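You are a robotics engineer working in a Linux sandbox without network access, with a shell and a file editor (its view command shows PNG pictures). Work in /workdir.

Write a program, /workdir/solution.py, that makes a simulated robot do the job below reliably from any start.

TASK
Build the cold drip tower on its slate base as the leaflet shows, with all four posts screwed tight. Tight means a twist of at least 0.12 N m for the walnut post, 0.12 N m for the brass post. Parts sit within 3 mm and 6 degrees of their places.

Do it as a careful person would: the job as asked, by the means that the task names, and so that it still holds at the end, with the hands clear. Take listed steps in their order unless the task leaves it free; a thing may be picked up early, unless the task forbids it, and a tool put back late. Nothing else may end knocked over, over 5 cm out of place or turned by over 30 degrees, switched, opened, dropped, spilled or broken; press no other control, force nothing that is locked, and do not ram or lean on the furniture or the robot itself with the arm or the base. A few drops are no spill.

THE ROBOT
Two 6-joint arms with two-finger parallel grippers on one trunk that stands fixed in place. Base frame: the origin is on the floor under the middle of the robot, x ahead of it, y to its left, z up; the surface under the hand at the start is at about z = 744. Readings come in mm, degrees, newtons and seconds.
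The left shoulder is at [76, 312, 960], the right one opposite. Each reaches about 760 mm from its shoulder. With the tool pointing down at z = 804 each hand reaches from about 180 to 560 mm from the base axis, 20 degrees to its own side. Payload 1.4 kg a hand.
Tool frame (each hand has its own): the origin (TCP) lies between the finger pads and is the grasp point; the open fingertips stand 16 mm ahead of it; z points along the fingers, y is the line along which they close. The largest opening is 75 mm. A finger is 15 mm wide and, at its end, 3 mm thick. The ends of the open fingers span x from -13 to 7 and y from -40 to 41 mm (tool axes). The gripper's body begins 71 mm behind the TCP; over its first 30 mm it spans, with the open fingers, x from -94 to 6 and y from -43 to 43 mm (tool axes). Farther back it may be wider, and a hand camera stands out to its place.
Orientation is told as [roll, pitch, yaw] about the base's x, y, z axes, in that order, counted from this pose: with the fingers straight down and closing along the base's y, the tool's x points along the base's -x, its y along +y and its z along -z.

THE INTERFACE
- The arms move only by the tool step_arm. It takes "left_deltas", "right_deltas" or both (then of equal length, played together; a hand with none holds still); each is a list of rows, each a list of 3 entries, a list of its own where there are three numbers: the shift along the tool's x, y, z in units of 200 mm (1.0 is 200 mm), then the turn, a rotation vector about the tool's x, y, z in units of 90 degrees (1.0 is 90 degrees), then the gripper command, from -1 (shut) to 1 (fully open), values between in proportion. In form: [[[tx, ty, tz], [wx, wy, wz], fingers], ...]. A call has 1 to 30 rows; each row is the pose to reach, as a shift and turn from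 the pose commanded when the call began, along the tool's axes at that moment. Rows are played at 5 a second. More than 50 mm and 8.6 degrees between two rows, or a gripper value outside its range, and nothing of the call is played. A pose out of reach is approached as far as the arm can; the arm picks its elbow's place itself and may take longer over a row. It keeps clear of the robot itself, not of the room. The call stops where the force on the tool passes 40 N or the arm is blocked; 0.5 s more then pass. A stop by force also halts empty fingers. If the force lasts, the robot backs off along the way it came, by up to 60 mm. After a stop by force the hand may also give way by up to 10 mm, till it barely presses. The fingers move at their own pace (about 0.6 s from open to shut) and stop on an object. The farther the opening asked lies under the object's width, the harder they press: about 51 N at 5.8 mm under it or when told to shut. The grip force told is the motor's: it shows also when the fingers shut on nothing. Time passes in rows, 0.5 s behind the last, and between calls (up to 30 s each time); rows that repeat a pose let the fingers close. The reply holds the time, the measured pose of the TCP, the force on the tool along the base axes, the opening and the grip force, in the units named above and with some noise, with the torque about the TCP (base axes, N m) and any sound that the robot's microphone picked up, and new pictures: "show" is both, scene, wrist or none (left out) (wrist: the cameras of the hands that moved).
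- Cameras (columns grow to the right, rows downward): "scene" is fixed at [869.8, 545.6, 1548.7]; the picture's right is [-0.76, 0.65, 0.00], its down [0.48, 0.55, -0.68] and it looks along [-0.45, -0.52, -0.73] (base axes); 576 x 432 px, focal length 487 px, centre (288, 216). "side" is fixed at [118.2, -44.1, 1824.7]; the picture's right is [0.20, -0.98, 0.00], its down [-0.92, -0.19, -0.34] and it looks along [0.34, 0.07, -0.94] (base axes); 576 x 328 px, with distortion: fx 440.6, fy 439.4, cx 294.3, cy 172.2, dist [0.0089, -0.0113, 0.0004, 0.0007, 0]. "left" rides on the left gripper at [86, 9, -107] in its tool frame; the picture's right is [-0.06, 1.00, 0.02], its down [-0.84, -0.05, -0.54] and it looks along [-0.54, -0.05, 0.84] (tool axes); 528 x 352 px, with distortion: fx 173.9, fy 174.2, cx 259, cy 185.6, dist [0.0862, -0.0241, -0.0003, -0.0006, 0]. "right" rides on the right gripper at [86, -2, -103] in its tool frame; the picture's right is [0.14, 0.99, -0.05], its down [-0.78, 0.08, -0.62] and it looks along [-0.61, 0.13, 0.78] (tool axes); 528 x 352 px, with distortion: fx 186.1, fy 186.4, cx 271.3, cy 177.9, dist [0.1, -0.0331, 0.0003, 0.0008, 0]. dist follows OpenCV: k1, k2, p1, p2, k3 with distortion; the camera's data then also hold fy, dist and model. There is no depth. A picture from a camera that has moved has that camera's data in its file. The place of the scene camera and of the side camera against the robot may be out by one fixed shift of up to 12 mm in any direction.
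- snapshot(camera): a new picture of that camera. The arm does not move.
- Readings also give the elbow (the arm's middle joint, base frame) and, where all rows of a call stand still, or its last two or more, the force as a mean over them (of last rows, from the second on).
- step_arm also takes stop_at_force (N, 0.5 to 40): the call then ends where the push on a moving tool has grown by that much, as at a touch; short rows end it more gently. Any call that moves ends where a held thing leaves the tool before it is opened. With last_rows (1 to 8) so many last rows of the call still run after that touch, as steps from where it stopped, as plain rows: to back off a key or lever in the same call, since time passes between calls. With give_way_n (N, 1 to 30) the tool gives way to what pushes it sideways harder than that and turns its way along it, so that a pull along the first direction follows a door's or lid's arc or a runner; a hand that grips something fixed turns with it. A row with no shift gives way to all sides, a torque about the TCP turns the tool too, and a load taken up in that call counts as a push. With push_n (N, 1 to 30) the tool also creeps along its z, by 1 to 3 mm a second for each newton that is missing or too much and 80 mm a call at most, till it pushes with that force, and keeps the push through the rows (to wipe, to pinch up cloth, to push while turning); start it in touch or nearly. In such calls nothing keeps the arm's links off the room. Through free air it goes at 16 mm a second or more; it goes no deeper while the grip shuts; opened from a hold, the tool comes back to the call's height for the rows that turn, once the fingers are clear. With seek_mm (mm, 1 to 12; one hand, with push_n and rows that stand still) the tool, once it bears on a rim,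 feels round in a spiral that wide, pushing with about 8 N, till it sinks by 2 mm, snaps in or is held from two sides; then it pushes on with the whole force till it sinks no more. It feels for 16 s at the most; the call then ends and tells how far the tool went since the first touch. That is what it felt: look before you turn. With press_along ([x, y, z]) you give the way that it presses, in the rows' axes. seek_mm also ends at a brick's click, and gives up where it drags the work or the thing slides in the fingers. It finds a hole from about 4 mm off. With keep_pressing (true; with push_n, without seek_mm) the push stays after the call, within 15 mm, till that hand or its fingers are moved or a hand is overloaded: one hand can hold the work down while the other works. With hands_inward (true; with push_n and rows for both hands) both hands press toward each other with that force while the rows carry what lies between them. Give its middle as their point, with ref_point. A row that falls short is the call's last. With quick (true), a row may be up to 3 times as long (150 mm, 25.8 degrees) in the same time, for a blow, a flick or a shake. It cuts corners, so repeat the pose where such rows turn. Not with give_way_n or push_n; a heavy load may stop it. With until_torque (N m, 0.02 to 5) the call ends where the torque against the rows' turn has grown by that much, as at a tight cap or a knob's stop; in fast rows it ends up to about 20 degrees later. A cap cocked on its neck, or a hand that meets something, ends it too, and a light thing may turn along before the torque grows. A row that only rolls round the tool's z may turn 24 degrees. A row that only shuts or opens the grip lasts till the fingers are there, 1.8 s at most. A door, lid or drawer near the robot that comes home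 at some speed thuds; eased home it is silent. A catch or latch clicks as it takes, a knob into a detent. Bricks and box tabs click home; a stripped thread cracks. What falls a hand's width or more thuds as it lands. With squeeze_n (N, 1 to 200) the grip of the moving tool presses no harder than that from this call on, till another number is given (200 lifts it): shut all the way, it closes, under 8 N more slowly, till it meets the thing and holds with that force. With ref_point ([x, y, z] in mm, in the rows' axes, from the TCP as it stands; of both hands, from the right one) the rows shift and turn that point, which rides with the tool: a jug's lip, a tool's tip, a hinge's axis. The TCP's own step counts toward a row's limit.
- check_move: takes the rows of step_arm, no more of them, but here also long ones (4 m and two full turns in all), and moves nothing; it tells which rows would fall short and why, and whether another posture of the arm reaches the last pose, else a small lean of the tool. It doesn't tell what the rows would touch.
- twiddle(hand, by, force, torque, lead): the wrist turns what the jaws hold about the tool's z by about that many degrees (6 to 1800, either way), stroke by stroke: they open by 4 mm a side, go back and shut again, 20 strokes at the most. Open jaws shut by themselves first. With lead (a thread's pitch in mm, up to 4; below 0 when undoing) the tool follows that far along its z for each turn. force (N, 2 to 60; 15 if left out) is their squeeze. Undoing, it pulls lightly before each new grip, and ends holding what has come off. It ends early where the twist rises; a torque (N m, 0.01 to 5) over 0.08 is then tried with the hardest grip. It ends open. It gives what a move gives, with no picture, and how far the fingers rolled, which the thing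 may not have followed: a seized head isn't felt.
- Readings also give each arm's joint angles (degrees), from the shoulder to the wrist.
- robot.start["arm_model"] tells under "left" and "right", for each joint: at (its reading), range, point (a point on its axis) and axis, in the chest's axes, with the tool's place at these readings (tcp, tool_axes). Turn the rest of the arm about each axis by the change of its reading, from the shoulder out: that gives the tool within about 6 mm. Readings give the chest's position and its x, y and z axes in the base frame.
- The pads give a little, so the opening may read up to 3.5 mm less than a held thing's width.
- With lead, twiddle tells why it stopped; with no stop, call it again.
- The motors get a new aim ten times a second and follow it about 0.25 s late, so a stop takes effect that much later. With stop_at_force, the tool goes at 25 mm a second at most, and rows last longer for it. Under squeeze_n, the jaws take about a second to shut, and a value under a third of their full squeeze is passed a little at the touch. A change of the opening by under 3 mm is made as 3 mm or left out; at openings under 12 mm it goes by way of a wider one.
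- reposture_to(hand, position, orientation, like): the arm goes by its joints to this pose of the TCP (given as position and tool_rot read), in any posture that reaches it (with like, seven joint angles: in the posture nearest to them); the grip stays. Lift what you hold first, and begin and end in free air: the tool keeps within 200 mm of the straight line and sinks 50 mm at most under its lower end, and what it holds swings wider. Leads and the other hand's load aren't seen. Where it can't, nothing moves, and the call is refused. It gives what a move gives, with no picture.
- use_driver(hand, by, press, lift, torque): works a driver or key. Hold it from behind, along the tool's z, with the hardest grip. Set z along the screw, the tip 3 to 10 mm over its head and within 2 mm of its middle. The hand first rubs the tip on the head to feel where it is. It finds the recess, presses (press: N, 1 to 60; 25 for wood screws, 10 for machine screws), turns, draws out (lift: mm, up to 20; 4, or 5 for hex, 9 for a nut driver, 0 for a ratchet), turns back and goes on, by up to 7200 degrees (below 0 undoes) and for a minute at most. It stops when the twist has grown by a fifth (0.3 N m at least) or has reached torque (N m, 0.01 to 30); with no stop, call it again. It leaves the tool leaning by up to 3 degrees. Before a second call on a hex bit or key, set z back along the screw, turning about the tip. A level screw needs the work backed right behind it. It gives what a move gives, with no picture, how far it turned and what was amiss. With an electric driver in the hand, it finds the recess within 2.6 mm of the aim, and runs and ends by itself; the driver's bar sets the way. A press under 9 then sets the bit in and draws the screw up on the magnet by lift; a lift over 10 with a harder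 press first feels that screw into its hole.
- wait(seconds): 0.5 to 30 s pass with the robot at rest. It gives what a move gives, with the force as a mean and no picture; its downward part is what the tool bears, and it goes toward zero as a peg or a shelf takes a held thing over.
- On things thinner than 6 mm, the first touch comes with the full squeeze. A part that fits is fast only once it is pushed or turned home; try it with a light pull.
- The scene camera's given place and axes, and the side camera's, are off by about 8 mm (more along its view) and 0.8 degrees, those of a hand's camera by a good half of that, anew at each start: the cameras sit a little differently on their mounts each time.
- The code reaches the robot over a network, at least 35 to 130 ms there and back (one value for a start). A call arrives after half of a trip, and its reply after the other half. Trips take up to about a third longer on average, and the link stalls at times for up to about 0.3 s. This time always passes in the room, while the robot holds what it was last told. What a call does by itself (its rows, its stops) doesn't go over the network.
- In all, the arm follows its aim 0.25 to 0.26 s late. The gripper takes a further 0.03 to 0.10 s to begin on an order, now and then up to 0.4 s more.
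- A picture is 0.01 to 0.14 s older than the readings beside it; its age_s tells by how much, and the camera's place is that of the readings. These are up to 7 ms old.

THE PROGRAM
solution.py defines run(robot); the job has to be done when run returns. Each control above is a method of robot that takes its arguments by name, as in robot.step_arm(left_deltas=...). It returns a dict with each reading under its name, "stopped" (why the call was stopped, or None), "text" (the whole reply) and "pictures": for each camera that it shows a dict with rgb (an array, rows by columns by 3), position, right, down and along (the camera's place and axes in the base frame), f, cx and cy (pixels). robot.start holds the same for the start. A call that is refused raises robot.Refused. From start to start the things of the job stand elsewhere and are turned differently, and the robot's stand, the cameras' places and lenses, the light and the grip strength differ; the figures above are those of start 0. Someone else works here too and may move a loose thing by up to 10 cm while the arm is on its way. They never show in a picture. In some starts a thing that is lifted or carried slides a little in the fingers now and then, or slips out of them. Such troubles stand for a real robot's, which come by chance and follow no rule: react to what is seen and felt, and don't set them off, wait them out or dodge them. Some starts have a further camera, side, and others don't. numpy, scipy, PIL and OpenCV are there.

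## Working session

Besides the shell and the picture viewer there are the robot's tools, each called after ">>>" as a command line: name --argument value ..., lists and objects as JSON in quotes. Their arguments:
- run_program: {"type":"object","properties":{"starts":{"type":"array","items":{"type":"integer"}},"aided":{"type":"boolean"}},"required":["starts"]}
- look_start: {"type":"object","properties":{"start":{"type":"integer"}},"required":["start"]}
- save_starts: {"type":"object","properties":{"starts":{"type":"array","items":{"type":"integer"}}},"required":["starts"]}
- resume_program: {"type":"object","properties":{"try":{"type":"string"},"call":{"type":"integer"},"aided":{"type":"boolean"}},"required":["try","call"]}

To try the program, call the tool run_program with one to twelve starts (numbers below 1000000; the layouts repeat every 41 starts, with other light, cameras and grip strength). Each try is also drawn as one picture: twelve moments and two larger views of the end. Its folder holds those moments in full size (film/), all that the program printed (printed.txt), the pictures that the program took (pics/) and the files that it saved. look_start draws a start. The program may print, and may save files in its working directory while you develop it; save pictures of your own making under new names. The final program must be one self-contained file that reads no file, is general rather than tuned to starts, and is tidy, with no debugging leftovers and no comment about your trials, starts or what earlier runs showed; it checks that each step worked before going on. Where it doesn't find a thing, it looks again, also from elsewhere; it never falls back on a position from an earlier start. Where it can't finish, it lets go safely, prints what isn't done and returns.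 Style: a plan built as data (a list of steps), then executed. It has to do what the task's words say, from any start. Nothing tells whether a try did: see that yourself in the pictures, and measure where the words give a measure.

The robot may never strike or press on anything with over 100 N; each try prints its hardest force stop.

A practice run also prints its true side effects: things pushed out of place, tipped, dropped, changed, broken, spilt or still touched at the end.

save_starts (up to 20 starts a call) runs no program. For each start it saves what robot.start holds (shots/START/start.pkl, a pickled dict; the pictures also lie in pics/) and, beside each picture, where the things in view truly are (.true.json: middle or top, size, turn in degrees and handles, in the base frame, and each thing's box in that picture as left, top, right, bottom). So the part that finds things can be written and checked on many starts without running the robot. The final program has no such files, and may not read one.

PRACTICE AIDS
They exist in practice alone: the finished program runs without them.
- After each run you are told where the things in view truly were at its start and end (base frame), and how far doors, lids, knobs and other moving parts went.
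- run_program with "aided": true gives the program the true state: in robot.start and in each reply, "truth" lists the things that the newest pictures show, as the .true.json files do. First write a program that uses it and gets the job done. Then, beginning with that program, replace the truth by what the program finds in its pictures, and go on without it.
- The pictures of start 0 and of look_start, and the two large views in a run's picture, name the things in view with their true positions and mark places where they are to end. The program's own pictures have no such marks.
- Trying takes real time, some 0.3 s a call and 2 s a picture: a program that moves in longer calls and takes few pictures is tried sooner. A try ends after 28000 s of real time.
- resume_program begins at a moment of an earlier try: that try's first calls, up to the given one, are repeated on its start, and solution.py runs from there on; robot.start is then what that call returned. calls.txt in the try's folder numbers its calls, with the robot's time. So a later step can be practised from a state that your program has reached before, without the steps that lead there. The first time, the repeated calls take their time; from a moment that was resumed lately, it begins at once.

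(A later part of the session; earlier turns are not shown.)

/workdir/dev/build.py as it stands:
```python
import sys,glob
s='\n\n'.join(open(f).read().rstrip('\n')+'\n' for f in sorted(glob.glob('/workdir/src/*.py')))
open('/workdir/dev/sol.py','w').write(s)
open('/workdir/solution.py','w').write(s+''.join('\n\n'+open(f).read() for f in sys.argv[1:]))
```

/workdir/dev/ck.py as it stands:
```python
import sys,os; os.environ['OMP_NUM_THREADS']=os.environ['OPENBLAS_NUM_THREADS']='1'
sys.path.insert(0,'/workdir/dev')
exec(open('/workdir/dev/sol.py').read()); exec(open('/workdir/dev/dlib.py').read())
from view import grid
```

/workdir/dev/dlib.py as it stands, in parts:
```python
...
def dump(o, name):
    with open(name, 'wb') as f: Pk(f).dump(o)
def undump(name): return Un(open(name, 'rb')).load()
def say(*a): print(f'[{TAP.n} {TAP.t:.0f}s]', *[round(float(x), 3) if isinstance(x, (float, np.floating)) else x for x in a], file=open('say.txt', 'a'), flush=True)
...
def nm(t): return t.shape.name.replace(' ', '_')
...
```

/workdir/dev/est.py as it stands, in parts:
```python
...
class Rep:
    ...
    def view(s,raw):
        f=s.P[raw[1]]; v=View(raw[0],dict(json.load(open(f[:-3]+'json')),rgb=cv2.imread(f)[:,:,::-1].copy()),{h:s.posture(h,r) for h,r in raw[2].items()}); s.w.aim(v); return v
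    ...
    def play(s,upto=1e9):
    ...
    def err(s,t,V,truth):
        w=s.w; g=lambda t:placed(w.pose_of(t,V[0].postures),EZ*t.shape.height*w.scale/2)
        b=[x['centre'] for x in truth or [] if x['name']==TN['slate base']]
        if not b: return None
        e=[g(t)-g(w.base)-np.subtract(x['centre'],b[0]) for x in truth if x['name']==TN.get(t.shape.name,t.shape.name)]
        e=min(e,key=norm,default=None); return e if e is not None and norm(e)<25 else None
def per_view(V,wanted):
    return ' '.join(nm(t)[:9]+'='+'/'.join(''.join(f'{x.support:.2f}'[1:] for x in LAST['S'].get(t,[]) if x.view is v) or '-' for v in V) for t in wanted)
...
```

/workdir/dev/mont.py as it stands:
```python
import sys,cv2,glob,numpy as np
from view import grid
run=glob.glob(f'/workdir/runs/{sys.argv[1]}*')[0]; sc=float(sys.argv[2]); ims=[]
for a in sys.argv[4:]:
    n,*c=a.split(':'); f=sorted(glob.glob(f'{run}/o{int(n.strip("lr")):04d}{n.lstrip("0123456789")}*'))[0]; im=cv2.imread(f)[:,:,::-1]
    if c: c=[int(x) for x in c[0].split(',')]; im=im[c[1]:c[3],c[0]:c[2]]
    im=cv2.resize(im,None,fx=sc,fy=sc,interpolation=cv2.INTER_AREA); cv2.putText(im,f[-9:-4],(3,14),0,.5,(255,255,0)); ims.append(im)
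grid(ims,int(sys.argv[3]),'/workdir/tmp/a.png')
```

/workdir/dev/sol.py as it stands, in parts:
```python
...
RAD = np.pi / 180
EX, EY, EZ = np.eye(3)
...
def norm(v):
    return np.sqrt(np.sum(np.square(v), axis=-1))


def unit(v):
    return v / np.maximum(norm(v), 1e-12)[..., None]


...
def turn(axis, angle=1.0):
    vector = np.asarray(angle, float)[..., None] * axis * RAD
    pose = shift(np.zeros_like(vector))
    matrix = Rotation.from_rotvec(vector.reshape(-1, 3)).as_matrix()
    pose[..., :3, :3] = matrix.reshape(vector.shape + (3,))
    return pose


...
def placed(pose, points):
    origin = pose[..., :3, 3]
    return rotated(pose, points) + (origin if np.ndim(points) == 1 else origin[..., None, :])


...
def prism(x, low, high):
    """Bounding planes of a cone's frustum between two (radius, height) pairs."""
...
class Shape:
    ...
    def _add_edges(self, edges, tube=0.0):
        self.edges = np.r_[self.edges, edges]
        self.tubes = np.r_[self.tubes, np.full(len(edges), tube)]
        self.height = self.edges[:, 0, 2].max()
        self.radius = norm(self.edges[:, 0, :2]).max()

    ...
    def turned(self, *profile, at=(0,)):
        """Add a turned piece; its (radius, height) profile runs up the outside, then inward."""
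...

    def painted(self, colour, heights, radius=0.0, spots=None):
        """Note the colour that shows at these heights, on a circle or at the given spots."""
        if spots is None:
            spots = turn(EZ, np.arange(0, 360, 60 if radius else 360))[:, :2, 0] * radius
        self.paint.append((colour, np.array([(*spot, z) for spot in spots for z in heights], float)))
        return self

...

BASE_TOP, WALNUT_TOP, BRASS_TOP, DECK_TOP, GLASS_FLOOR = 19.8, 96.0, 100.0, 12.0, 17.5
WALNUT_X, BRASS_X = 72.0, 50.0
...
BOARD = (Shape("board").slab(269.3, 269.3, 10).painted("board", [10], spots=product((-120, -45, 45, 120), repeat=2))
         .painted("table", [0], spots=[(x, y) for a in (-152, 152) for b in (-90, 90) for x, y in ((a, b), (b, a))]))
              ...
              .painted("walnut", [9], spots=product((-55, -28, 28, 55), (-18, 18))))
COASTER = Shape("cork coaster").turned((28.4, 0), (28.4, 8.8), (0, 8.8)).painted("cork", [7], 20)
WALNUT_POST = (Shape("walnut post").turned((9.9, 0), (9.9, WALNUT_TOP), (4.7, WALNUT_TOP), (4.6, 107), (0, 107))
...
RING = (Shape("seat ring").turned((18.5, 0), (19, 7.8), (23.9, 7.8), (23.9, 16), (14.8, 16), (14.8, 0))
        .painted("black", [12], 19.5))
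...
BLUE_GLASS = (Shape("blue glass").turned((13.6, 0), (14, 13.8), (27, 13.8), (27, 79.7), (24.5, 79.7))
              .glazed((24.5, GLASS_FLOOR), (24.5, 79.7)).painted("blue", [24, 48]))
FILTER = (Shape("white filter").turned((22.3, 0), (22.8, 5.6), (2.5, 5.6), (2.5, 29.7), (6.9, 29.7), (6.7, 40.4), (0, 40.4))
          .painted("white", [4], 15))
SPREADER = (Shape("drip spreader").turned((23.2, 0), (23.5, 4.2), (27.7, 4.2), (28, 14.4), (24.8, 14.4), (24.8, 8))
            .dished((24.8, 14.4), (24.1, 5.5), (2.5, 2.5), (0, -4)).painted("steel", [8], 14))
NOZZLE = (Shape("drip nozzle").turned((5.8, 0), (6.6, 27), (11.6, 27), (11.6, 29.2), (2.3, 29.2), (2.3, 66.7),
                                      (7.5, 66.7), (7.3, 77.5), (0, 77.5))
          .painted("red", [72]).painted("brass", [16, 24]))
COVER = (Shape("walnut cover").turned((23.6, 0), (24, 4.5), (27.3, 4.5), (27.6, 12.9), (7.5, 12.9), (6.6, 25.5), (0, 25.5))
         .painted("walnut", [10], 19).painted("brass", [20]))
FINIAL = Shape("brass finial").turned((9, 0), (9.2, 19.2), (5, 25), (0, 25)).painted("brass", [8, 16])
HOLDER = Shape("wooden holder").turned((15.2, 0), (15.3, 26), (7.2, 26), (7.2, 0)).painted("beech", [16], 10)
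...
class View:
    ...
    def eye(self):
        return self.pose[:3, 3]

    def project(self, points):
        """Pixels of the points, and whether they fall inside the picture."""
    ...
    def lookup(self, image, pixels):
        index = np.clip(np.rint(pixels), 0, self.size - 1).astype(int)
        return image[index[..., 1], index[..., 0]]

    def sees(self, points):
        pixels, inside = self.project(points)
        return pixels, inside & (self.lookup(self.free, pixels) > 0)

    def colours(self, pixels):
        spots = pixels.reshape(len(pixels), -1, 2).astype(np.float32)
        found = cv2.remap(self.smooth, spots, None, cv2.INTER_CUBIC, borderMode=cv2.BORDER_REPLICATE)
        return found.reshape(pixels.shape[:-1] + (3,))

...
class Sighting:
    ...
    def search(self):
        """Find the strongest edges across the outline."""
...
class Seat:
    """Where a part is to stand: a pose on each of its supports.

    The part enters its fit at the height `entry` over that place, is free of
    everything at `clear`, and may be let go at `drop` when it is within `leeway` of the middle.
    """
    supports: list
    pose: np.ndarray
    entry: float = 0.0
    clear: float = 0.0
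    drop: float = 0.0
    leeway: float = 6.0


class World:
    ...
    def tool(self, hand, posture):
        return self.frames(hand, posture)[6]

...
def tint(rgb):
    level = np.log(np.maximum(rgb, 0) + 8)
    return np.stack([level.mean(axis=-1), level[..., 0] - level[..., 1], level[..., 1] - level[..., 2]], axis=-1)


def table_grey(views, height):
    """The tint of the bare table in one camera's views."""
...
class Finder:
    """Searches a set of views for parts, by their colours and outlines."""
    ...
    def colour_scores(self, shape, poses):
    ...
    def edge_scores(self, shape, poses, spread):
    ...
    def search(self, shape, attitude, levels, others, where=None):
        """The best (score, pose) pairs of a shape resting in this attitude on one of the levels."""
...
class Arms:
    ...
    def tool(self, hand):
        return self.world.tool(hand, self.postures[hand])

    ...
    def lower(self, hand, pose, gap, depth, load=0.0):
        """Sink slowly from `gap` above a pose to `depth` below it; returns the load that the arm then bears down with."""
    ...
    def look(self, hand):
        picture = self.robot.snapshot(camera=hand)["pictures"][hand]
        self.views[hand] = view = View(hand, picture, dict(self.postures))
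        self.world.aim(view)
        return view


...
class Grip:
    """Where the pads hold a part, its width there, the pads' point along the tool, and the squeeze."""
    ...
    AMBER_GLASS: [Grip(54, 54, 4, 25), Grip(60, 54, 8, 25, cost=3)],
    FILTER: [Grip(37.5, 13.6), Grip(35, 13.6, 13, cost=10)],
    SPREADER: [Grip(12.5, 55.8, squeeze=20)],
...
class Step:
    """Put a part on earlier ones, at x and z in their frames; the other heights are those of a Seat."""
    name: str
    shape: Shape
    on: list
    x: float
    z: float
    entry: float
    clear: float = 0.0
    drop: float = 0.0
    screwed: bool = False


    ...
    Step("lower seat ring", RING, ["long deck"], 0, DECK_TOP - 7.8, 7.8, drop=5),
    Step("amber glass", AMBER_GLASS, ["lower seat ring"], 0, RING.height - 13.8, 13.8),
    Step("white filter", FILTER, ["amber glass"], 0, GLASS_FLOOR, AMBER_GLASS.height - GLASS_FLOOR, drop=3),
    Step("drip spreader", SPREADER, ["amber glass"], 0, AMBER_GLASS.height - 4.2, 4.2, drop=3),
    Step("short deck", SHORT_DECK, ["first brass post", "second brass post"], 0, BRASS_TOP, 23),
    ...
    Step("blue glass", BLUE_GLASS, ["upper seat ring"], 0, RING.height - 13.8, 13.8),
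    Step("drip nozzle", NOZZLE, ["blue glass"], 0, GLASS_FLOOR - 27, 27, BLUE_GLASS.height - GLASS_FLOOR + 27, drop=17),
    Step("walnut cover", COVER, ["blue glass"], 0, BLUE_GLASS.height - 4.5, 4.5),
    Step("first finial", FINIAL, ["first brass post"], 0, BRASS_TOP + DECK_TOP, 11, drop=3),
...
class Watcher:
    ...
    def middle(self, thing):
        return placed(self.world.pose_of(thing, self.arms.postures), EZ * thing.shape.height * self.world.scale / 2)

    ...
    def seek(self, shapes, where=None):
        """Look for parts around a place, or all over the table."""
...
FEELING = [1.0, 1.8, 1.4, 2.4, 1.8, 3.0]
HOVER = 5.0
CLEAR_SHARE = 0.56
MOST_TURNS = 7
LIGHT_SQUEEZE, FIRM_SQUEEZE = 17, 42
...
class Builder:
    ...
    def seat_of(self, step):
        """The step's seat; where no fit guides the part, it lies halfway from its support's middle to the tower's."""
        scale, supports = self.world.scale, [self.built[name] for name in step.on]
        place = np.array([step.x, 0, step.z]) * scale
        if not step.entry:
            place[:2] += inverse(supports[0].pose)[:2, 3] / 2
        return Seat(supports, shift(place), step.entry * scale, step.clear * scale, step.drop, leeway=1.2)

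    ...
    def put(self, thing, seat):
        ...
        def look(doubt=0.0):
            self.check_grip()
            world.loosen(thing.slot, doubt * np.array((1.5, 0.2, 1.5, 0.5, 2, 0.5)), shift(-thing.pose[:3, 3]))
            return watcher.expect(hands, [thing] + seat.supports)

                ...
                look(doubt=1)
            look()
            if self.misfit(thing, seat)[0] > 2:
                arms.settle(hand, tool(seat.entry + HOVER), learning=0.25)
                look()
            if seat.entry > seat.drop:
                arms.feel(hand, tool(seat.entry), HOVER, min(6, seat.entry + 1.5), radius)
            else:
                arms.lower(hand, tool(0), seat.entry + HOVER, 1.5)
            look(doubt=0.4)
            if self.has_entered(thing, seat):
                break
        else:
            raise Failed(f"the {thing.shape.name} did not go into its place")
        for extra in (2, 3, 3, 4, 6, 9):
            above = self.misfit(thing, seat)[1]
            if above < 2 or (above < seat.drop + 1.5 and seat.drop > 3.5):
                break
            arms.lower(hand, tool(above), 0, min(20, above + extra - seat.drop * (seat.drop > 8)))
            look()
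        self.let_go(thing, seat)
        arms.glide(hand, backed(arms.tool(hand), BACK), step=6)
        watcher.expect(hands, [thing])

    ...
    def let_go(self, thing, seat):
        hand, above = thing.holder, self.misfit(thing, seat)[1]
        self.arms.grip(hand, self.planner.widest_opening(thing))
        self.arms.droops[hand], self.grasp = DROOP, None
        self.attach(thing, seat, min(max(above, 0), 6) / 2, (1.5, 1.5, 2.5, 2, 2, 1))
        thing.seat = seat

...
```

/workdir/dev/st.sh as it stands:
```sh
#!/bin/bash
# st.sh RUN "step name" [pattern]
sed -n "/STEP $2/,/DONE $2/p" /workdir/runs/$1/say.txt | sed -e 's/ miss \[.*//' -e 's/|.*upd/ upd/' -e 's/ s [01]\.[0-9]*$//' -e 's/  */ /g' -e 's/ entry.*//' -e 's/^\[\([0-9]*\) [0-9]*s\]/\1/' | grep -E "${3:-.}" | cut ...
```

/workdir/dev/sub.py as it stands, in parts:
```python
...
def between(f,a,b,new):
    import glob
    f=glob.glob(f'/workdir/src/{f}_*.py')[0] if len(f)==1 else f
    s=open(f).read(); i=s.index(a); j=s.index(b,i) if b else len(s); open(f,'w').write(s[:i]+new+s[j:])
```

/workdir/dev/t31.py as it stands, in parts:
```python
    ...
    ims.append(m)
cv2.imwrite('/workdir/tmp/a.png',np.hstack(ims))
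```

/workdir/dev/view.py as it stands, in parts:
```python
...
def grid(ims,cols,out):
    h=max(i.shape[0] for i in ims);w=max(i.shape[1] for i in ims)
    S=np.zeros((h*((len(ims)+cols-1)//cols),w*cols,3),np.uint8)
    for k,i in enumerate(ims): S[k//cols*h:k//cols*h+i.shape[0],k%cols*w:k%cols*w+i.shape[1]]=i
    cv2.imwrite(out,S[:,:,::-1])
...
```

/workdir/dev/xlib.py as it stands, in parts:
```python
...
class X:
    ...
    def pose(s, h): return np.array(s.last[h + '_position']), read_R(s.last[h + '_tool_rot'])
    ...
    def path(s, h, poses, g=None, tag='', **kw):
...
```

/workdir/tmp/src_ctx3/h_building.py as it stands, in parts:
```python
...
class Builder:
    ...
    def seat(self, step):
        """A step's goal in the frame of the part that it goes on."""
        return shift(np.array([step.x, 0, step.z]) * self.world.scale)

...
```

```bash
cd /workdir/dev && cat > t41.py <<'E'
"""mean edge strength of circles (r,z) in the part frame"""
from ck import *
G=sum([undump(f) for f in glob.glob('/workdir/tmp/round_*.pkl')],[])
a=np.arange(0,360,8)*RAD; ims=[]
for sh in (SPREADER,COVER,RING,FILTER,NOZZLE,FINIAL):
    rs=np.arange(0,int(sh.radius)+5,.25); zs=np.arange(-4,82 if sh is NOZZLE else 46,.25)
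    acc=np.zeros((len(zs),len(rs))); cnt=acc+1e-6; gs=[g for g in G if g[0]==sh.name]; print(sh.name,len(gs),np.mean([g[5] for g in gs]).round(2))
    for nm_,n,s,pose,V,*_ in gs:
        for v in V:
            v.smooth=cv2.GaussianBlur(v.rgb.astype(np.float32),(0,0),.5)
            R_,Z,A=np.meshgrid(rs,zs,a); P=np.stack([R_*np.cos(A),R_*np.sin(A),Z],-1).reshape(-1,3)*s; T=np.stack([-np.sin(A),np.cos(A),0*A],-1).reshape(-1,3)
            p,ok=v.sees(placed(pose,P)); t=unit(v.project(placed(pose,P+.1*T))[0]-p)[:,::-1]*(1,-1)
            f=lambda q:v.colours(q.reshape(len(zs),-1,2)).reshape(-1,3)
            g=norm(f(p+.5*t)-f(p-.5*t))**2; h=norm(f(p+.5*t[:,::-1]*(1,-1))-f(p-.5*t[:,::-1]*(1,-1)))**2; g=(g-h)/(g+h+64)
            acc+=(g*ok).reshape(A.shape).sum(-1); cnt+=ok.reshape(A.shape).sum(-1); v.smooth=None
    m=acc/cnt; m=cv2.resize(cv2.applyColorMap(np.clip(m/m.max()*255,0,255).astype(np.uint8),cv2.COLORMAP_INFERNO),None,fx=2.5,fy=2.5)[::-1].copy()
    for r in range(0,int(rs[-1]),5): cv2.putText(m,str(r),(r*10-5,len(m)-3),0,.4,(255,255,255)); m[::6,r*10+1]=255
    for z in range(0,int(zs[-1]),5): y=len(m)-2-(z+4)*10; cv2.putText(m,str(z),(2,y),0,.4,(255,255,255)); m[y,::6]=255
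    for p in sh.edges[:,0]: cv2.circle(m,(int(norm(p[:2])*10+1),int(len(m)-2-(p[2]+4)*10)),3,(0,255,0),1)
    ims.append(np.pad(m,((860-len(m),0),(0,4),(0,0))))
cv2.imwrite('/workdir/tmp/a.png',np.hstack(ims))
E
python3 t41.py
```

```text
drip spreader 46 0.71
walnut cover 43 0.75
seat ring 86 0.86
white filter 61 0.78
drip nozzle 41 0.72
brass finial 100 0.83
```

View /workdir/tmp/a.png

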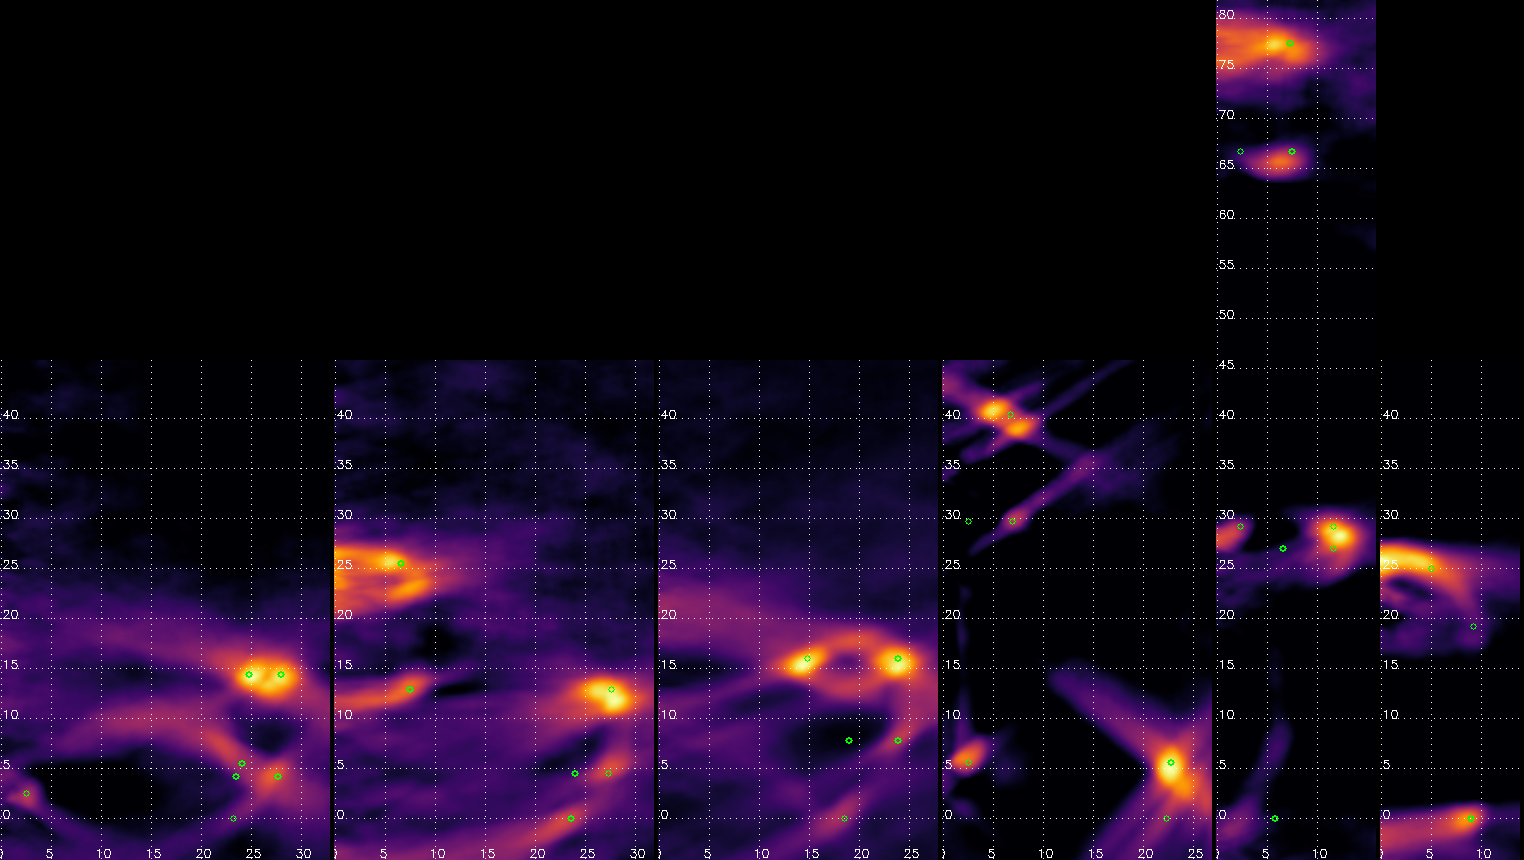

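```bash
cd /workdir/dev && cat > t42.py <<'E'
from ck import *
G=sum([undump(f) for f in sorted(glob.glob('/workdir/tmp/round_*.pkl'))],[]); ims=[]
for sh,k in ((SPREADER,12),(COVER,6)):
    gs=[g for g in G if g[0]==sh.name]; gs.sort(key=lambda g:unit(g[4][0].eye-g[3][:3,3])[2])
    for i in np.r_[0,1,2,np.linspace(3,len(gs)-1,k-3)].astype(int):
        _,n,s,p,(v,),*_=gs[i]; c=placed(p,EZ*sh.height/2); z=unit(c-v.eye); x=unit(np.cross(z,EZ)); y=np.cross(z,x)
        u=np.linspace(-34,34,240)*s; P=c+u[None,:,None]*x+u[25:-25,None,None]*y
        ims.append(cv2.remap(v.rgb,v.project(P)[0].astype(np.float32),None,cv2.INTER_CUBIC))
grid(ims,6,'/workdir/tmp/a.png')
E
python3 t42.py
```

```text
(no output)
```

View /workdir/tmp/a.png

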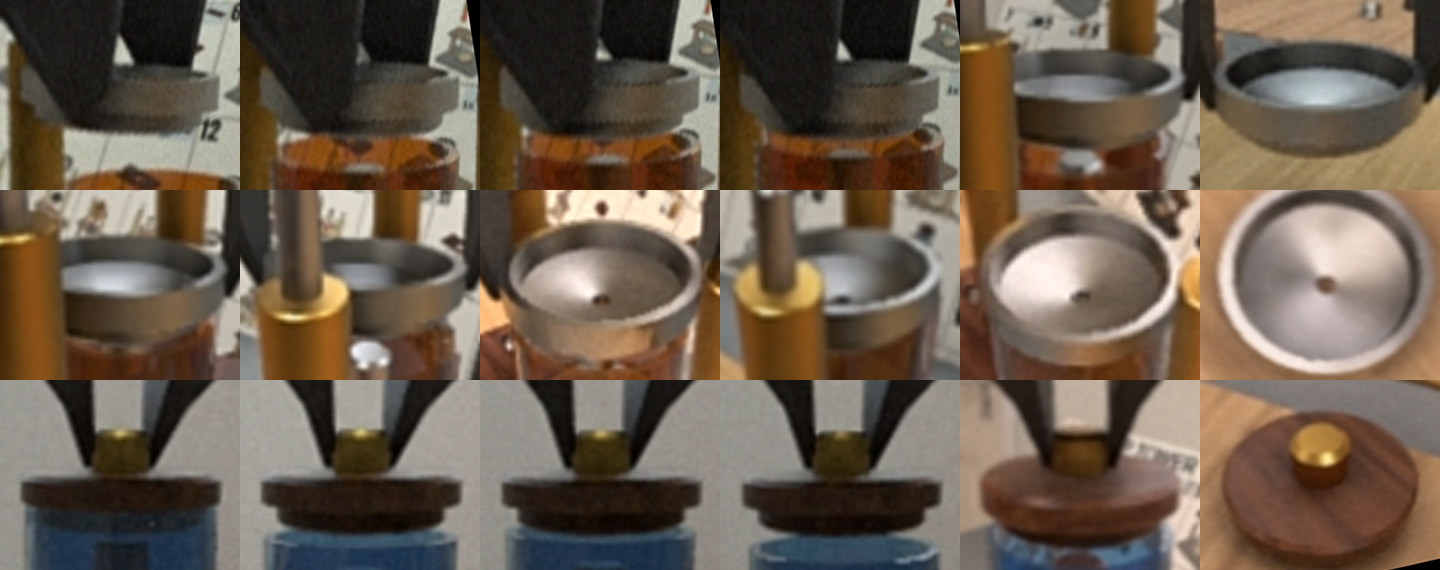

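```bash
cd /workdir && cat > /tmp/ed1.py <<'E'
import sys; sys.path.insert(0,'/workdir/dev'); from sub import *
sub('b','self.height = self.edges[:, 0, 2].max()','self.height = np.max(self.edges[:, 0, 2] + self.tubes)')
sub('b','    def painted(self','''    def domed(self, radius, height):
        """Add a ball about a point of the axis; its outline is sampled across evenly spread tangents."""
        tangents = (turn(EZ, 137.5 * np.arange(26)) @ turn(EY, np.arcsin(np.linspace(-0.96, 0.96, 26)) / RAD))[:, :3, 0]
        self._add_edges(np.stack(np.broadcast_arrays(EZ * height, tangents, 0 * EZ, 0 * EZ), axis=1), radius)
        self.solids = np.r_[self.solids, [prism(0, (radius, height), (0.7 * radius, height + 0.7 * radius))]]
        self.sleeves = np.r_[self.sleeves, [(0, -np.inf, radius, height, height + radius)]]
        return self

    def painted(self''')
sub('b','= 19.8, 96.0, 100.0, 12.0, 17.5','= 19.9, 96.0, 100.0, 12.0, 18.0')
sub('b','(28.4, 8.8), (0, 8.8)','(28.4, 9), (0, 9)')
sub('b','(22.3, 0), (22.8, 5.6), (2.5, 5.6), (2.5, 29.7), (6.9, 29.7), (6.7, 40.4), (0, 40.4)','(22.3, 0), (22.6, 5.9), (2.5, 5.9), (2.5, 30.3), (6.9, 30.3), (6.7, 41), (0, 41)')
sub('b','(23.2, 0), (23.5, 4.2), (27.7, 4.2), (28, 14.4), (24.8, 14.4), (24.8, 8)','(23.1, 0), (23.5, 5.2), (27.7, 5.2), (27.8, 14.8), (24.7, 14.8), (24.7, 8)')
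sub('b','(24.8, 14.4), (24.1, 5.5), (2.5, 2.5), (0, -4)','(24.7, 14.8), (23.6, 6.7), (2.5, 2.8), (0, -4)')
sub('b','(6.6, 27), (11.6, 27), (11.6, 29.2), (2.3, 29.2), (2.3, 66.7),','(6.6, 26.2), (11.6, 26.2), (11.6, 29), (2.3, 29), (2.3, 66),')
sub('b','(7.5, 66.7), (7.3, 77.5)','(7.4, 66), (7.3, 77.5)')
sub('b','(23.6, 0), (24, 4.5), (27.3, 4.5), (27.6, 12.9), (7.5, 12.9), (6.6, 25.5), (0, 25.5)','(23.4, 0), (24, 5.7), (27.4, 5.7), (27.5, 12.9), (7.8, 12.9), (7.1, 25.8), (0, 25.8)')
sub('b','.turned((9, 0), (9.2, 19.2), (5, 25), (0, 25))','.turned((9.1, 0), (9.3, 16.8)).domed(9.2, 16.8)')
sub('g','AMBER_GLASS.height - 4.2, 4.2','AMBER_GLASS.height - 5.6, 5.6')
sub('g','GLASS_FLOOR - 27, 27, BLUE_GLASS.height - GLASS_FLOOR + 27','GLASS_FLOOR - 26, 26, BLUE_GLASS.height - GLASS_FLOOR + 26')
sub('g','BLUE_GLASS.height - 4.5, 4.5','BLUE_GLASS.height - 6, 6')
sub('g','RING.height - 13.8, 13.8','RING.height - 14, 14',0)
sub('g','AMBER_GLASS.height - GLASS_FLOOR, drop=3)','AMBER_GLASS.height - GLASS_FLOOR, snug=True)')
sub('g','    screwed: bool = False','    snug: bool = False\n    screwed: bool = False')
sub('g','the other heights are those of a Seat','the other figures are those of a Seat')
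sub('c','''when it is within `leeway` of the middle.
''','''when it is within `leeway` of the middle.
    Into a snug seat it has to be pushed, and it cannot be drawn out of that again.
''')
sub('c','    drop: float = 0.0\n','    drop: float = 0.0\n    snug: bool = False\n')
sub('i','step.drop, leeway=1.2)','step.drop, step.snug, leeway=1.2)')
sub('i','''                arms.lower(hand, tool(0), seat.entry + HOVER, 1.5)
''','''                arms.lower(hand, tool(0), seat.entry + HOVER, 1.5)
            load = arms.lower(hand, tool(seat.entry), -2, 8, MOST_LOAD / 2) if seat.snug else 0
''')
between('i','            if above < 2 or (above','            look()\n        self.let_go','''            if seat.snug:
                load = arms.lower(hand, tool(above), 0, np.clip(above + extra, 1, 20), np.clip(load, 0, MOST_LOAD))
            elif above < 2 or (above < seat.drop + 1.5 and seat.drop > 3.5):
                break
            else:
                arms.lower(hand, tool(above), 0, min(20, above + extra - seat.drop * (seat.drop > 8)))
''')
sub('i','HOVER = 5.0\n','HOVER = 5.0\nMOST_LOAD = 36.0\n')
sub('i','min(max(above, 0), 6) / 2, (1.5, 1.5, 2.5, 2, 2, 1))','min(max(above, 0), 6) / 2, np.array((1.2, 1.2, 2, 1.5, 1.5, 1)) / (1 + seat.snug))')
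sub('f','FILTER: [Grip(37.5, 13.6), Grip(35, 13.6, 13, cost=10)]','FILTER: [Grip(38, 13.6, squeeze=50), Grip(35.5, 13.6, 13, 50, cost=10)]')
E
python3 /tmp/ed1.py; python3 dev/build.py dev/dlib.py dev/evt.py; for s in 85 98; do dev/st.sh 020_start$s "drip spreader" 'obs|MISFIT|FAIL|EXAM|SEEK|feel|lower|plan' | sed 's/drip_spreader//' | head -30; done; cat dev/t33.py
```

```text
1496 plan  [ 472. -335. 750.] lean 0 right tilt 30 grip 0 merit -11.4 
1501 obs r =0.80 upd [ 0.4 0.3 0.1 -0. 0. 0.1]
1501 plan  [ 473. -335. 750.] lean 0 right tilt 30 grip 0 merit -11.4 
1506 obs r =0.69 upd [ 0.8 -0.2 -0. -0. 0. 0.1]
1511 obs r =0.65 upd [ 0.8 0.1 0. -0. 0. 0. ]
1520 obs r =0.84 upd [-1.3 0.2 2.7 -0.3 -2.7 0.2]
1523 obs l amber_glass=0.53 upd [-0.1 -0.2 0.3 0.1 0. -0. ]
1527 obs rl =0.69 amber_glass=0.56 upd [ 2.1 -0. -3.7 1.4 1.2 0.4]
1531 obs rl =0.68 amber_glass=0.53 upd [-0.1 0.1 0.2 0. 0.5 -0. ]
1537 obs rl =0.65 amber_glass=0.48 upd [-1.8 0.3 2. -0.6 2.4 0.5]
1539 obs rl =0.64 amber_glass=0.52 upd [-0.3 0.1 0.5 -0.1 -0. 0.1]
1539 MISFIT  held [1. 2.5 5.6] askew 3.0
1543 obs rl =0.67 amber_glass=0.51 upd [ 2.4 0.4 -2.7 -0.1 9. 1.3]
1545 feel r 5.8 1.0 [ 0.7 -0. 2.7 0.3 -0.2 0.2] 56.8
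1547 obs rl =0.63 amber_glass=0.50 upd [-1.8 -0.1 1.5 0.5 12.3 0.9]
1547 MISFIT  held [2.5 2.2 0.9] askew 11.8
1553 obs rl =0.62 upd [-0.8 -1.2 1.6 -3.2 8.5 0. ]
1553 MISFIT  free [-0.6 -1.3 2.1] askew 9.0
1553 EXAMINE 
1559 obs lr =0.35 amber_glass=0.55 upd [-0.3 0.1 -0. -0.1 -0.3 0. ]
1559 FAILED the drip spreader is not seen where it should be in carry_out>bring>examine>expect
1559 plan  [486. -72. 932.] lean 9 right tilt 36 grip 0 merit -10.9 
1564 obs r =0.71 upd [-3.2 -0.1 0.5 1.2 1. -0. ]
1564 plan  [483. -72. 932.] lean 10 right tilt 36 grip 0 merit -12.2 
1564 MISFIT  free [-4.1 -2. 2.6] askew 9.7
1569 obs r =0.65 upd [-0.1 0.1 -0.1 -0. 0.1 -0. ]
1574 obs r =0.66 upd [-0.1 0.1 -0.1 -0. -0.1 0.1]
1583 obs r =0.69 upd [ 0.2 1.1 1.5 -0. -1.2 -0. ]
1586 obs l amber_glass=0.56 upd [-0.1 0.1 -0. 0. 0. 0. ]
1590 obs rl =0.68 amber_glass=0.59 upd [-0.4 -0.1 0.6 -0.6 -0.3 0.5]
1342 plan  [ 497. -122. 757.] lean 0 left tilt 42 grip 0 merit -14.3 
1347 obs l =0.24 upd [-0.1 -0.2 -0. 0. -0. 0. ]
1379 SEEK ['blue glass', 'drip spreader'] [ 496.79 -121.88 763.7 ] -> [('blue_glass', array([ 636., -132., 748.]), 0)]
1443 SEEK ['drip spreader'] None -> [('', array([713., 263., 761.]), 39)]
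1443 plan  [713. 263. 761.] lean 39 left tilt 90 grip 0 merit -48.6 
1446 obs l =0.42 upd [-0. -0.1 0. 0. -0. -0. ]
1449 obs l =0.54 upd [-5.7 -1.2 6.4 0.2 -0.3 -0.1]
1449 plan  [707. 262. 767.] lean 39 left tilt 84 grip 0 merit -28.9 
1454 obs l =0.58 upd [-0.5 -0.3 0.4 0.1 -0.1 -0. ]
1459 obs l =0.37 upd [0. 0. 0. 0. 0. 0.]
1459 FAILED the drip spreader is not seen where it should be in carry_out>bring>pick>expect
1461 plan  [706. 262. 767.] lean 38 left tilt 84 grip 0 merit -28.3 
1464 obs l =0.41 upd [ 0.1 -0.1 -0. 0. -0. -0. ]
1467 obs l =0.48 upd [ 0.5 0.2 -0.3 -0.1 0.2 0.2]
1467 plan  [707. 262. 767.] lean 39 left tilt 84 grip 0 merit -27.3 
1472 obs l =0.63 upd [-0.7 -0.2 -0.3 0.1 -0.1 0. ]
1477 obs l =0.49 upd [ 0.4 0.4 -0.3 0.1 -0.1 -0. ]
1487 FAILED the fingers did not close on the drip spreader in carry_out>bring>pick
1491 plan  [707. 262. 766.] lean 38 left tilt 84 grip 0 merit -27.6 
1494 obs l =0.34 upd [ 0.1 -0.2 0.2 0. -0. -0. ]
1497 obs l =0.52 upd [ 0.8 -0.8 -0.4 -0.1 -0. 0.8]
1497 plan  [708. 261. 766.] lean 38 left tilt 84 grip 0 merit -26.4 
1502 obs l =0.60 upd [ 0. -0.7 0.4 0.2 -0.1 0.2]
1507 obs l =0.45 upd [-1. -0.2 0.3 0. 0. -0.3]
1513 FAILED the fingers did not close on the drip spreader in carry_out>bring>pick
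1517 plan  [707. 260. 767.] lean 38 left tilt 90 grip 0 merit -27.9 
1520 obs l =0.17 upd [-0.1 -0.3 -0.3 -0. 0. 0.1]
1538 SEEK ['drip spreader'] [710.79 260.85 772.03] -> [('', array([732., 248., 756.]), 42)]
1538 plan  [732. 248. 756.] lean 42 left tilt -126 grip 0 merit -inf 
1541 obs l =0.48 upd [ 0.9 -0.2 -0.3 -0.1 -0.9 -0.5]
"""survey report on recorded runs: t33.py pattern..."""
from est import *
from multiprocessing import Pool
import time
def report(w,T):
    b=w.base; B=[x for x in T if x['name']=='slate tower base'][0]; tb=shift((*B['centre'][:2],B['foot_top_z'][0]))@turn(EZ,B['yaw'])
    if tb[:3,0]@b.pose[:3,0]<0: tb=tb@turn(EZ,180)
    G=tb@inverse(b.pose); out=f"dz {b.pose[2,3]-tb[2,3]:.0f} scale {w.scale/(B['size'][0]/190):.3f} n {len(w.things)}"
    for th in w.things[3:]:
        sh=th.shape;p=th.pose; c=placed(G@p,EZ*sh.height*w.scale/2); e=min([(norm(c-t['centre']),lean(p),t['tilt']) for t in T if t['name']==TN.get(sh.name,sh.name)]+[(99,lean(p),0)])
        if (e[0]>9 and 'post' not in sh.name and 'holder' not in sh.name) or abs(e[1]-e[2])>2.5: out+=f' {sh.name}(E{e[0]:.0f},{e[1]:.0f}/{e[2]})'
    return out
def job(d):
    R=Rep(d,fresh=True); t=time.time()
    try: list(R.play([n for name,n,a in R.ev if name=='survey'][0]+.5))
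    except Failed as f: return f'{d} {f}'
    return f"{d} t {time.time()-t:.0f} "+report(R.w,R.start['truth'])
if __name__=='__main__':
    for o in Pool(2).imap(job,[f.split('/')[-2] for p in sys.argv[1:] for f in sorted(glob.glob(f'/workdir/runs/{p}*/events.pkl'))]): print(o)
```

```bash
cd /workdir/dev && cat > tru.py <<'E'
"""tru.py RUN regex : when things moved"""
import pickle,sys,re,glob,numpy as np
d=glob.glob(f'/workdir/runs/{sys.argv[1]}')[0]; L=pickle.load(open(d+'/calls.pkl','rb')); S=pickle.load(open(d+'/start.pkl','rb')); last={}
lo,hi=(int(sys.argv[3]),int(sys.argv[4])) if len(sys.argv)>3 else (0,1e9)
for n,o in enumerate([S]+[x[2] for x in L]):
    for x in o.get('truth') or []:
        if re.search(sys.argv[2],x['name']) and lo<=n<=hi:
            v=np.r_[x['centre'],x['tilt']]; old=last.setdefault(x['name'],[])
            if all(np.abs(v-u).max()>2 for u in old[-(3 if re.search('ring|finial',x['name']) else 1):]): old.append(v); print(n,x['name'][:12],*v.astype(int),end='; ')
print()
E
python3 tru.py 020_start98 'spreader|blue'; python3 tru.py 020_start85 spreader 1500 1600; cd ..; python3 dev/mont.py 020_start98 .5 2 1347l 1449l; cp tmp/a.png tmp/b.png;  python3 dev/mont.py 020_start85 .5 2 1543l 1543r; python3 -c "
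import cv2,numpy as np; cv2.imwrite('tmp/a.png',np.vstack([cv2.imread('tmp/b.png'),cv2.imread('tmp/a.png')]))"
```

```text
0 drip spreade 502 -125 763 0; 0 blue water g 635 -136 784 0; 
1500 drip spreade 479 -336 758 0; 1519 drip spreade 475 -337 800 1; 1525 drip spreade 486 -75 957 3; 1529 drip spreade 488 -72 947 2; 1533 drip spreade 489 -71 944 5; 1541 drip spreade 485 -74 946 9; 1545 drip spreade 489 -73 940 10; 1582 drip spreade 487 -72 955 10; 1588 drip spreade 491 -71 953 2; 1592 drip spreade 490 -73 949 2; 1596 drip spreade 490 -74 943 3; 
```

View /workdir/tmp/a.png

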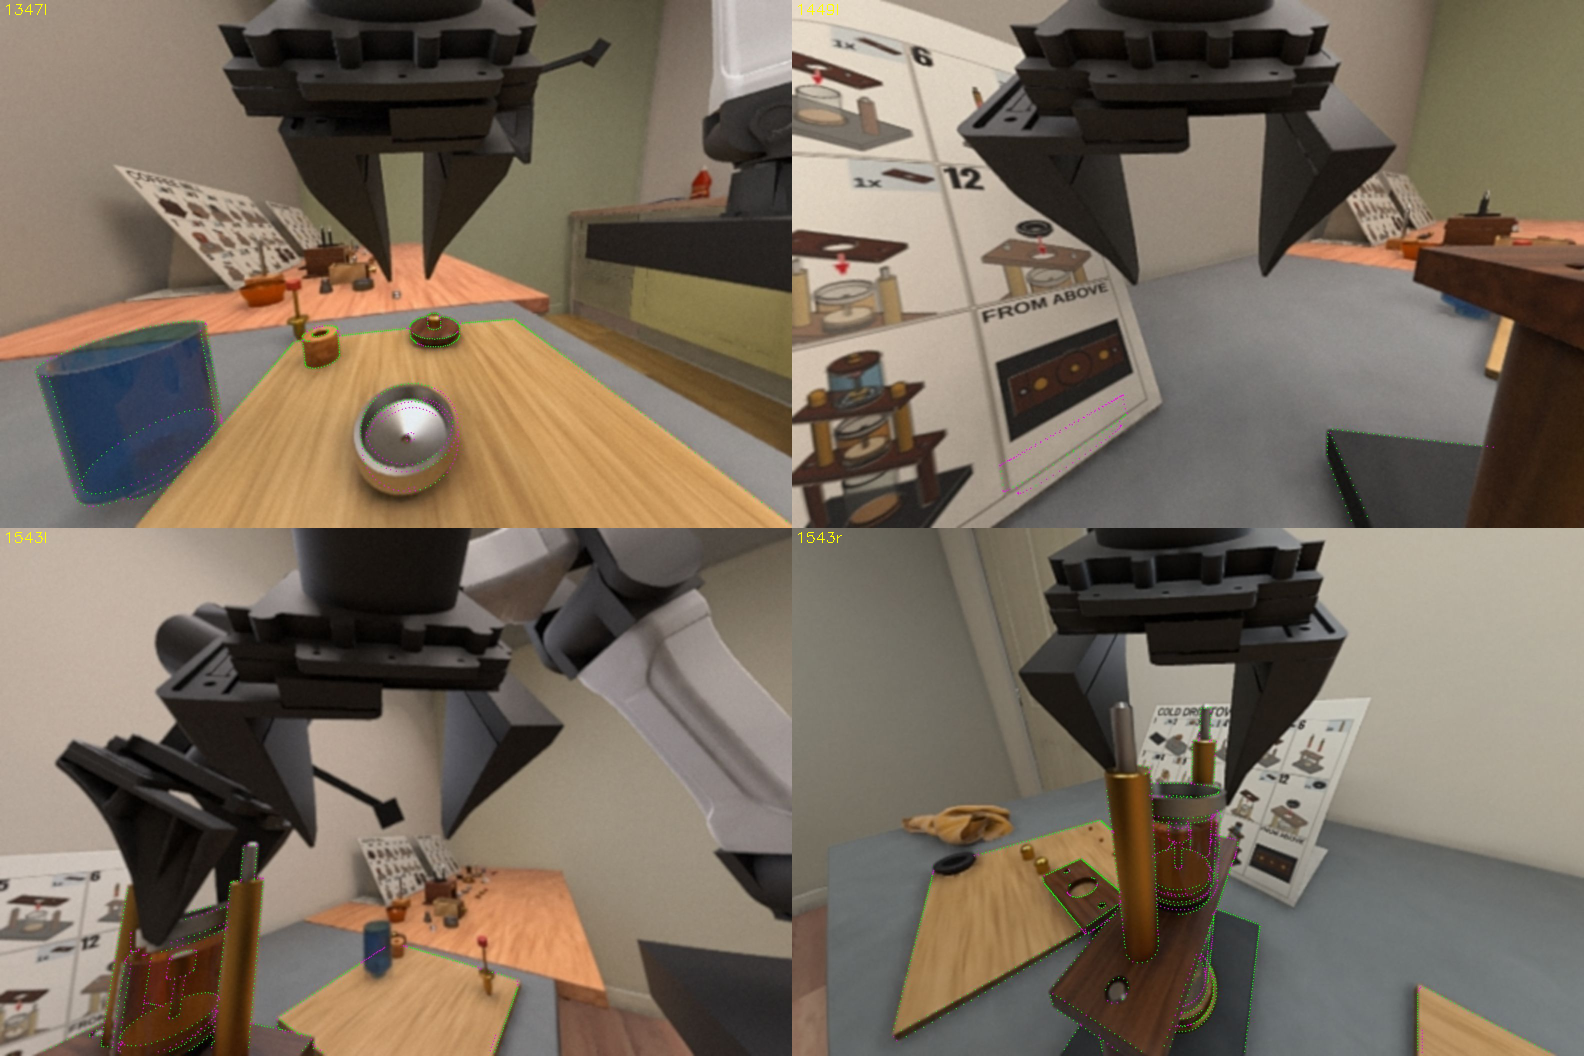

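```bash
cd /workdir/dev && cat > t43.py <<'E'
"""replay a seek"""
from est import *
R=Rep(sys.argv[1]); N=int(sys.argv[2])
for n,V,wanted,r,old,truth in R.play(N-1):
    if n>N-45: print(n,per_view(V,wanted),R.err(wanted[0],V,truth),{nm(t):round(s,2) for t,s in r.items()})
a=[a for name,n,a in R.ev if name=='find_parts' and n==N][0]; w=R.w; V=[R.view(r) for r in a[0]]; dump((w,V,a),'/workdir/tmp/seek.pkl')
E
python3 t43.py 020_start98 1379; cat > t44.py <<'E'
from est import *
w,V,a=undump('/workdir/tmp/seek.pkl'); f=Finder(w,V); t=[t for t in w.things if t.shape is SPREADER][0]
print(len(V),f.colour_scores(SPREADER,t.pose[None]),f.edge_scores(SPREADER,t.pose[None],1),f.edge_scores(SPREADER,t.pose[None],0))
for v in V:
    p,ok=v.sees(placed(t.pose,SPREADER.paint[0][1])); print(v.hand,norm(v.eye-t.pose[:3,3]).round(),(tint(v.lookup(v.smooth,p))-w.greys[v.hand])[:,0],table_grey([v],w.table)-w.greys[v.hand],Finder(w,[v]).edge_scores(SPREADER,t.pose[None],0))
w.things.remove(t); print([(round(s,2),p[:3,3].round()) for s,p in f.search(SPREADER,np.eye(4),[w.table,w.table+9],[x for x in w.things if x.shape is not BOARD],a[2])][:3])
E
python3 t44.py; python3 - <<'E'
import re,glob,numpy as np
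for f in sorted(glob.glob('/workdir/runs/020_*/say.txt')):
    M={1:[],2:[],3:[]}; k=-9
    for l in open(f):
        if 'squeeze_n' in l: k=0
        if 'plan' in l: k=-9
        if ' settle ' in l:
            k+=1; v=np.array(re.findall(r'\[([-\d\. e+]+)\]',l)[0].split(),float)
            if k>0: M[min(k,3)].append(v[2])
    if M[1]: print(f[14:-8],*[np.percentile(m,[0,10,50,90,100]).round(1) for m in M.values()])
E
```

```text
1336 white_fil=.72/.71 amber_gla=.62/.71 [-0.68  0.86 -0.06] {'slate_base': np.float64(0.92), 'board': np.float64(0.83), 'long_deck': np.float64(0.81), 'amber_glass': np.float64(0.65), 'brass_post': np.float64(0.91), 'walnut_post': np.float64(0.87), 'white_filter': np.float64(0.72), 'seat_ring': np.float64(0.53), 'cork_coaster': np.float64(0.76), 'glass_server': np.float64(0.5)}
1342 white_fil=.68/.64 [ 0.87 -0.72  0.38] {'slate_base': np.float64(0.94), 'board': np.float64(0.99), 'long_deck': np.float64(0.79), 'amber_glass': np.float64(0.63), 'brass_post': np.float64(0.9), 'walnut_post': np.float64(0.86), 'white_filter': np.float64(0.65), 'seat_ring': np.float64(0.62), 'cork_coaster': np.float64(0.74), 'glass_server': np.float64(0.48)}
1347 drip_spre=.55 [-1.48 -0.47 -1.45] {'board': np.float64(0.29), 'blue_glass': np.float64(0.46), 'walnut_cover': np.float64(0.81), 'wooden_holder': np.float64(0.88), 'drip_spreader': np.float64(0.55)}
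8 [0.62] [0.68] [0.38]
left 239.0 [0.52 0.49 0.31 0.15 0.45 0.51] [-0.02 -0.   -0.  ] [0.47]
left 245.0 [-0.2  -0.47 -0.18  0.1   0.41  0.43] [-0.07  0.01  0.01] [0.26]
left 250.0 [ 0.38  0.3   0.38  0.34 -0.1   0.44] [-0.04  0.01  0.  ] [0.11]
left 253.0 [0.52 0.07 0.09 0.14 0.46 0.51] [-0.03 -0.    0.  ] [0.42]
right 233.0 [-0.07  0.49  0.41  0.25 -0.34 -0.56] [-0.05  0.    0.  ] [0.37]
right 234.0 [0.51 0.52 0.29 0.19 0.47 0.44] [0.01 0.   0.  ] [0.15]
right 237.0 [0.53 0.53 0.48 0.42 0.47 0.49] [-0.01  0.    0.  ] [0.44]
right 256.0 [ 0.5   0.45 -0.08  0.29  0.15  0.44] [-0.04  0.    0.  ] [0.34]
[(np.float64(0.42), array([ 505., -122.,  755.])), (np.float64(0.42), array([ 505., -122.,  755.])), (np.float64(0.42), array([ 505., -122.,  755.]))]
020_start101 [-8.7 -7.7 -5.  -0.1  1.2] [-5.9 -4.8 -3.  -0.3 -0.2] [-6.2 -4.6 -1.7  0.4  1.5]
020_start103 [-11.2  -8.2  -3.1  -0.9   0.5] [-5.7 -4.7 -2.3  0.5  1.2] [-6.  -4.  -1.3  1.3  2.4]
020_start108 [-8.6 -6.  -2.2  0.6  1.5] [-4.4 -3.9 -1.6  0.6  1.2] [-4.8 -3.1 -0.8  7.1  8.1]
020_start69 [-5.6 -4.6 -2.2  0.3  2.1] [-3.7 -2.9 -0.6  0.   0.4] [-3.2 -2.4 -1.2  0.8  3.4]
020_start85 [-7.9 -6.9 -3.3 -0.8  0.2] [-10.   -4.8  -2.7  -1.2   1.6] [-8.  -3.7 -1.8 -1.  -0.7]
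020_start98 [-5.3 -5.2 -3.7  0.3  2.7] [-7.8 -5.  -2.3 -0.8 -0.1] [-3.2 -3.1 -2.7 -1.2 -0.6]
```

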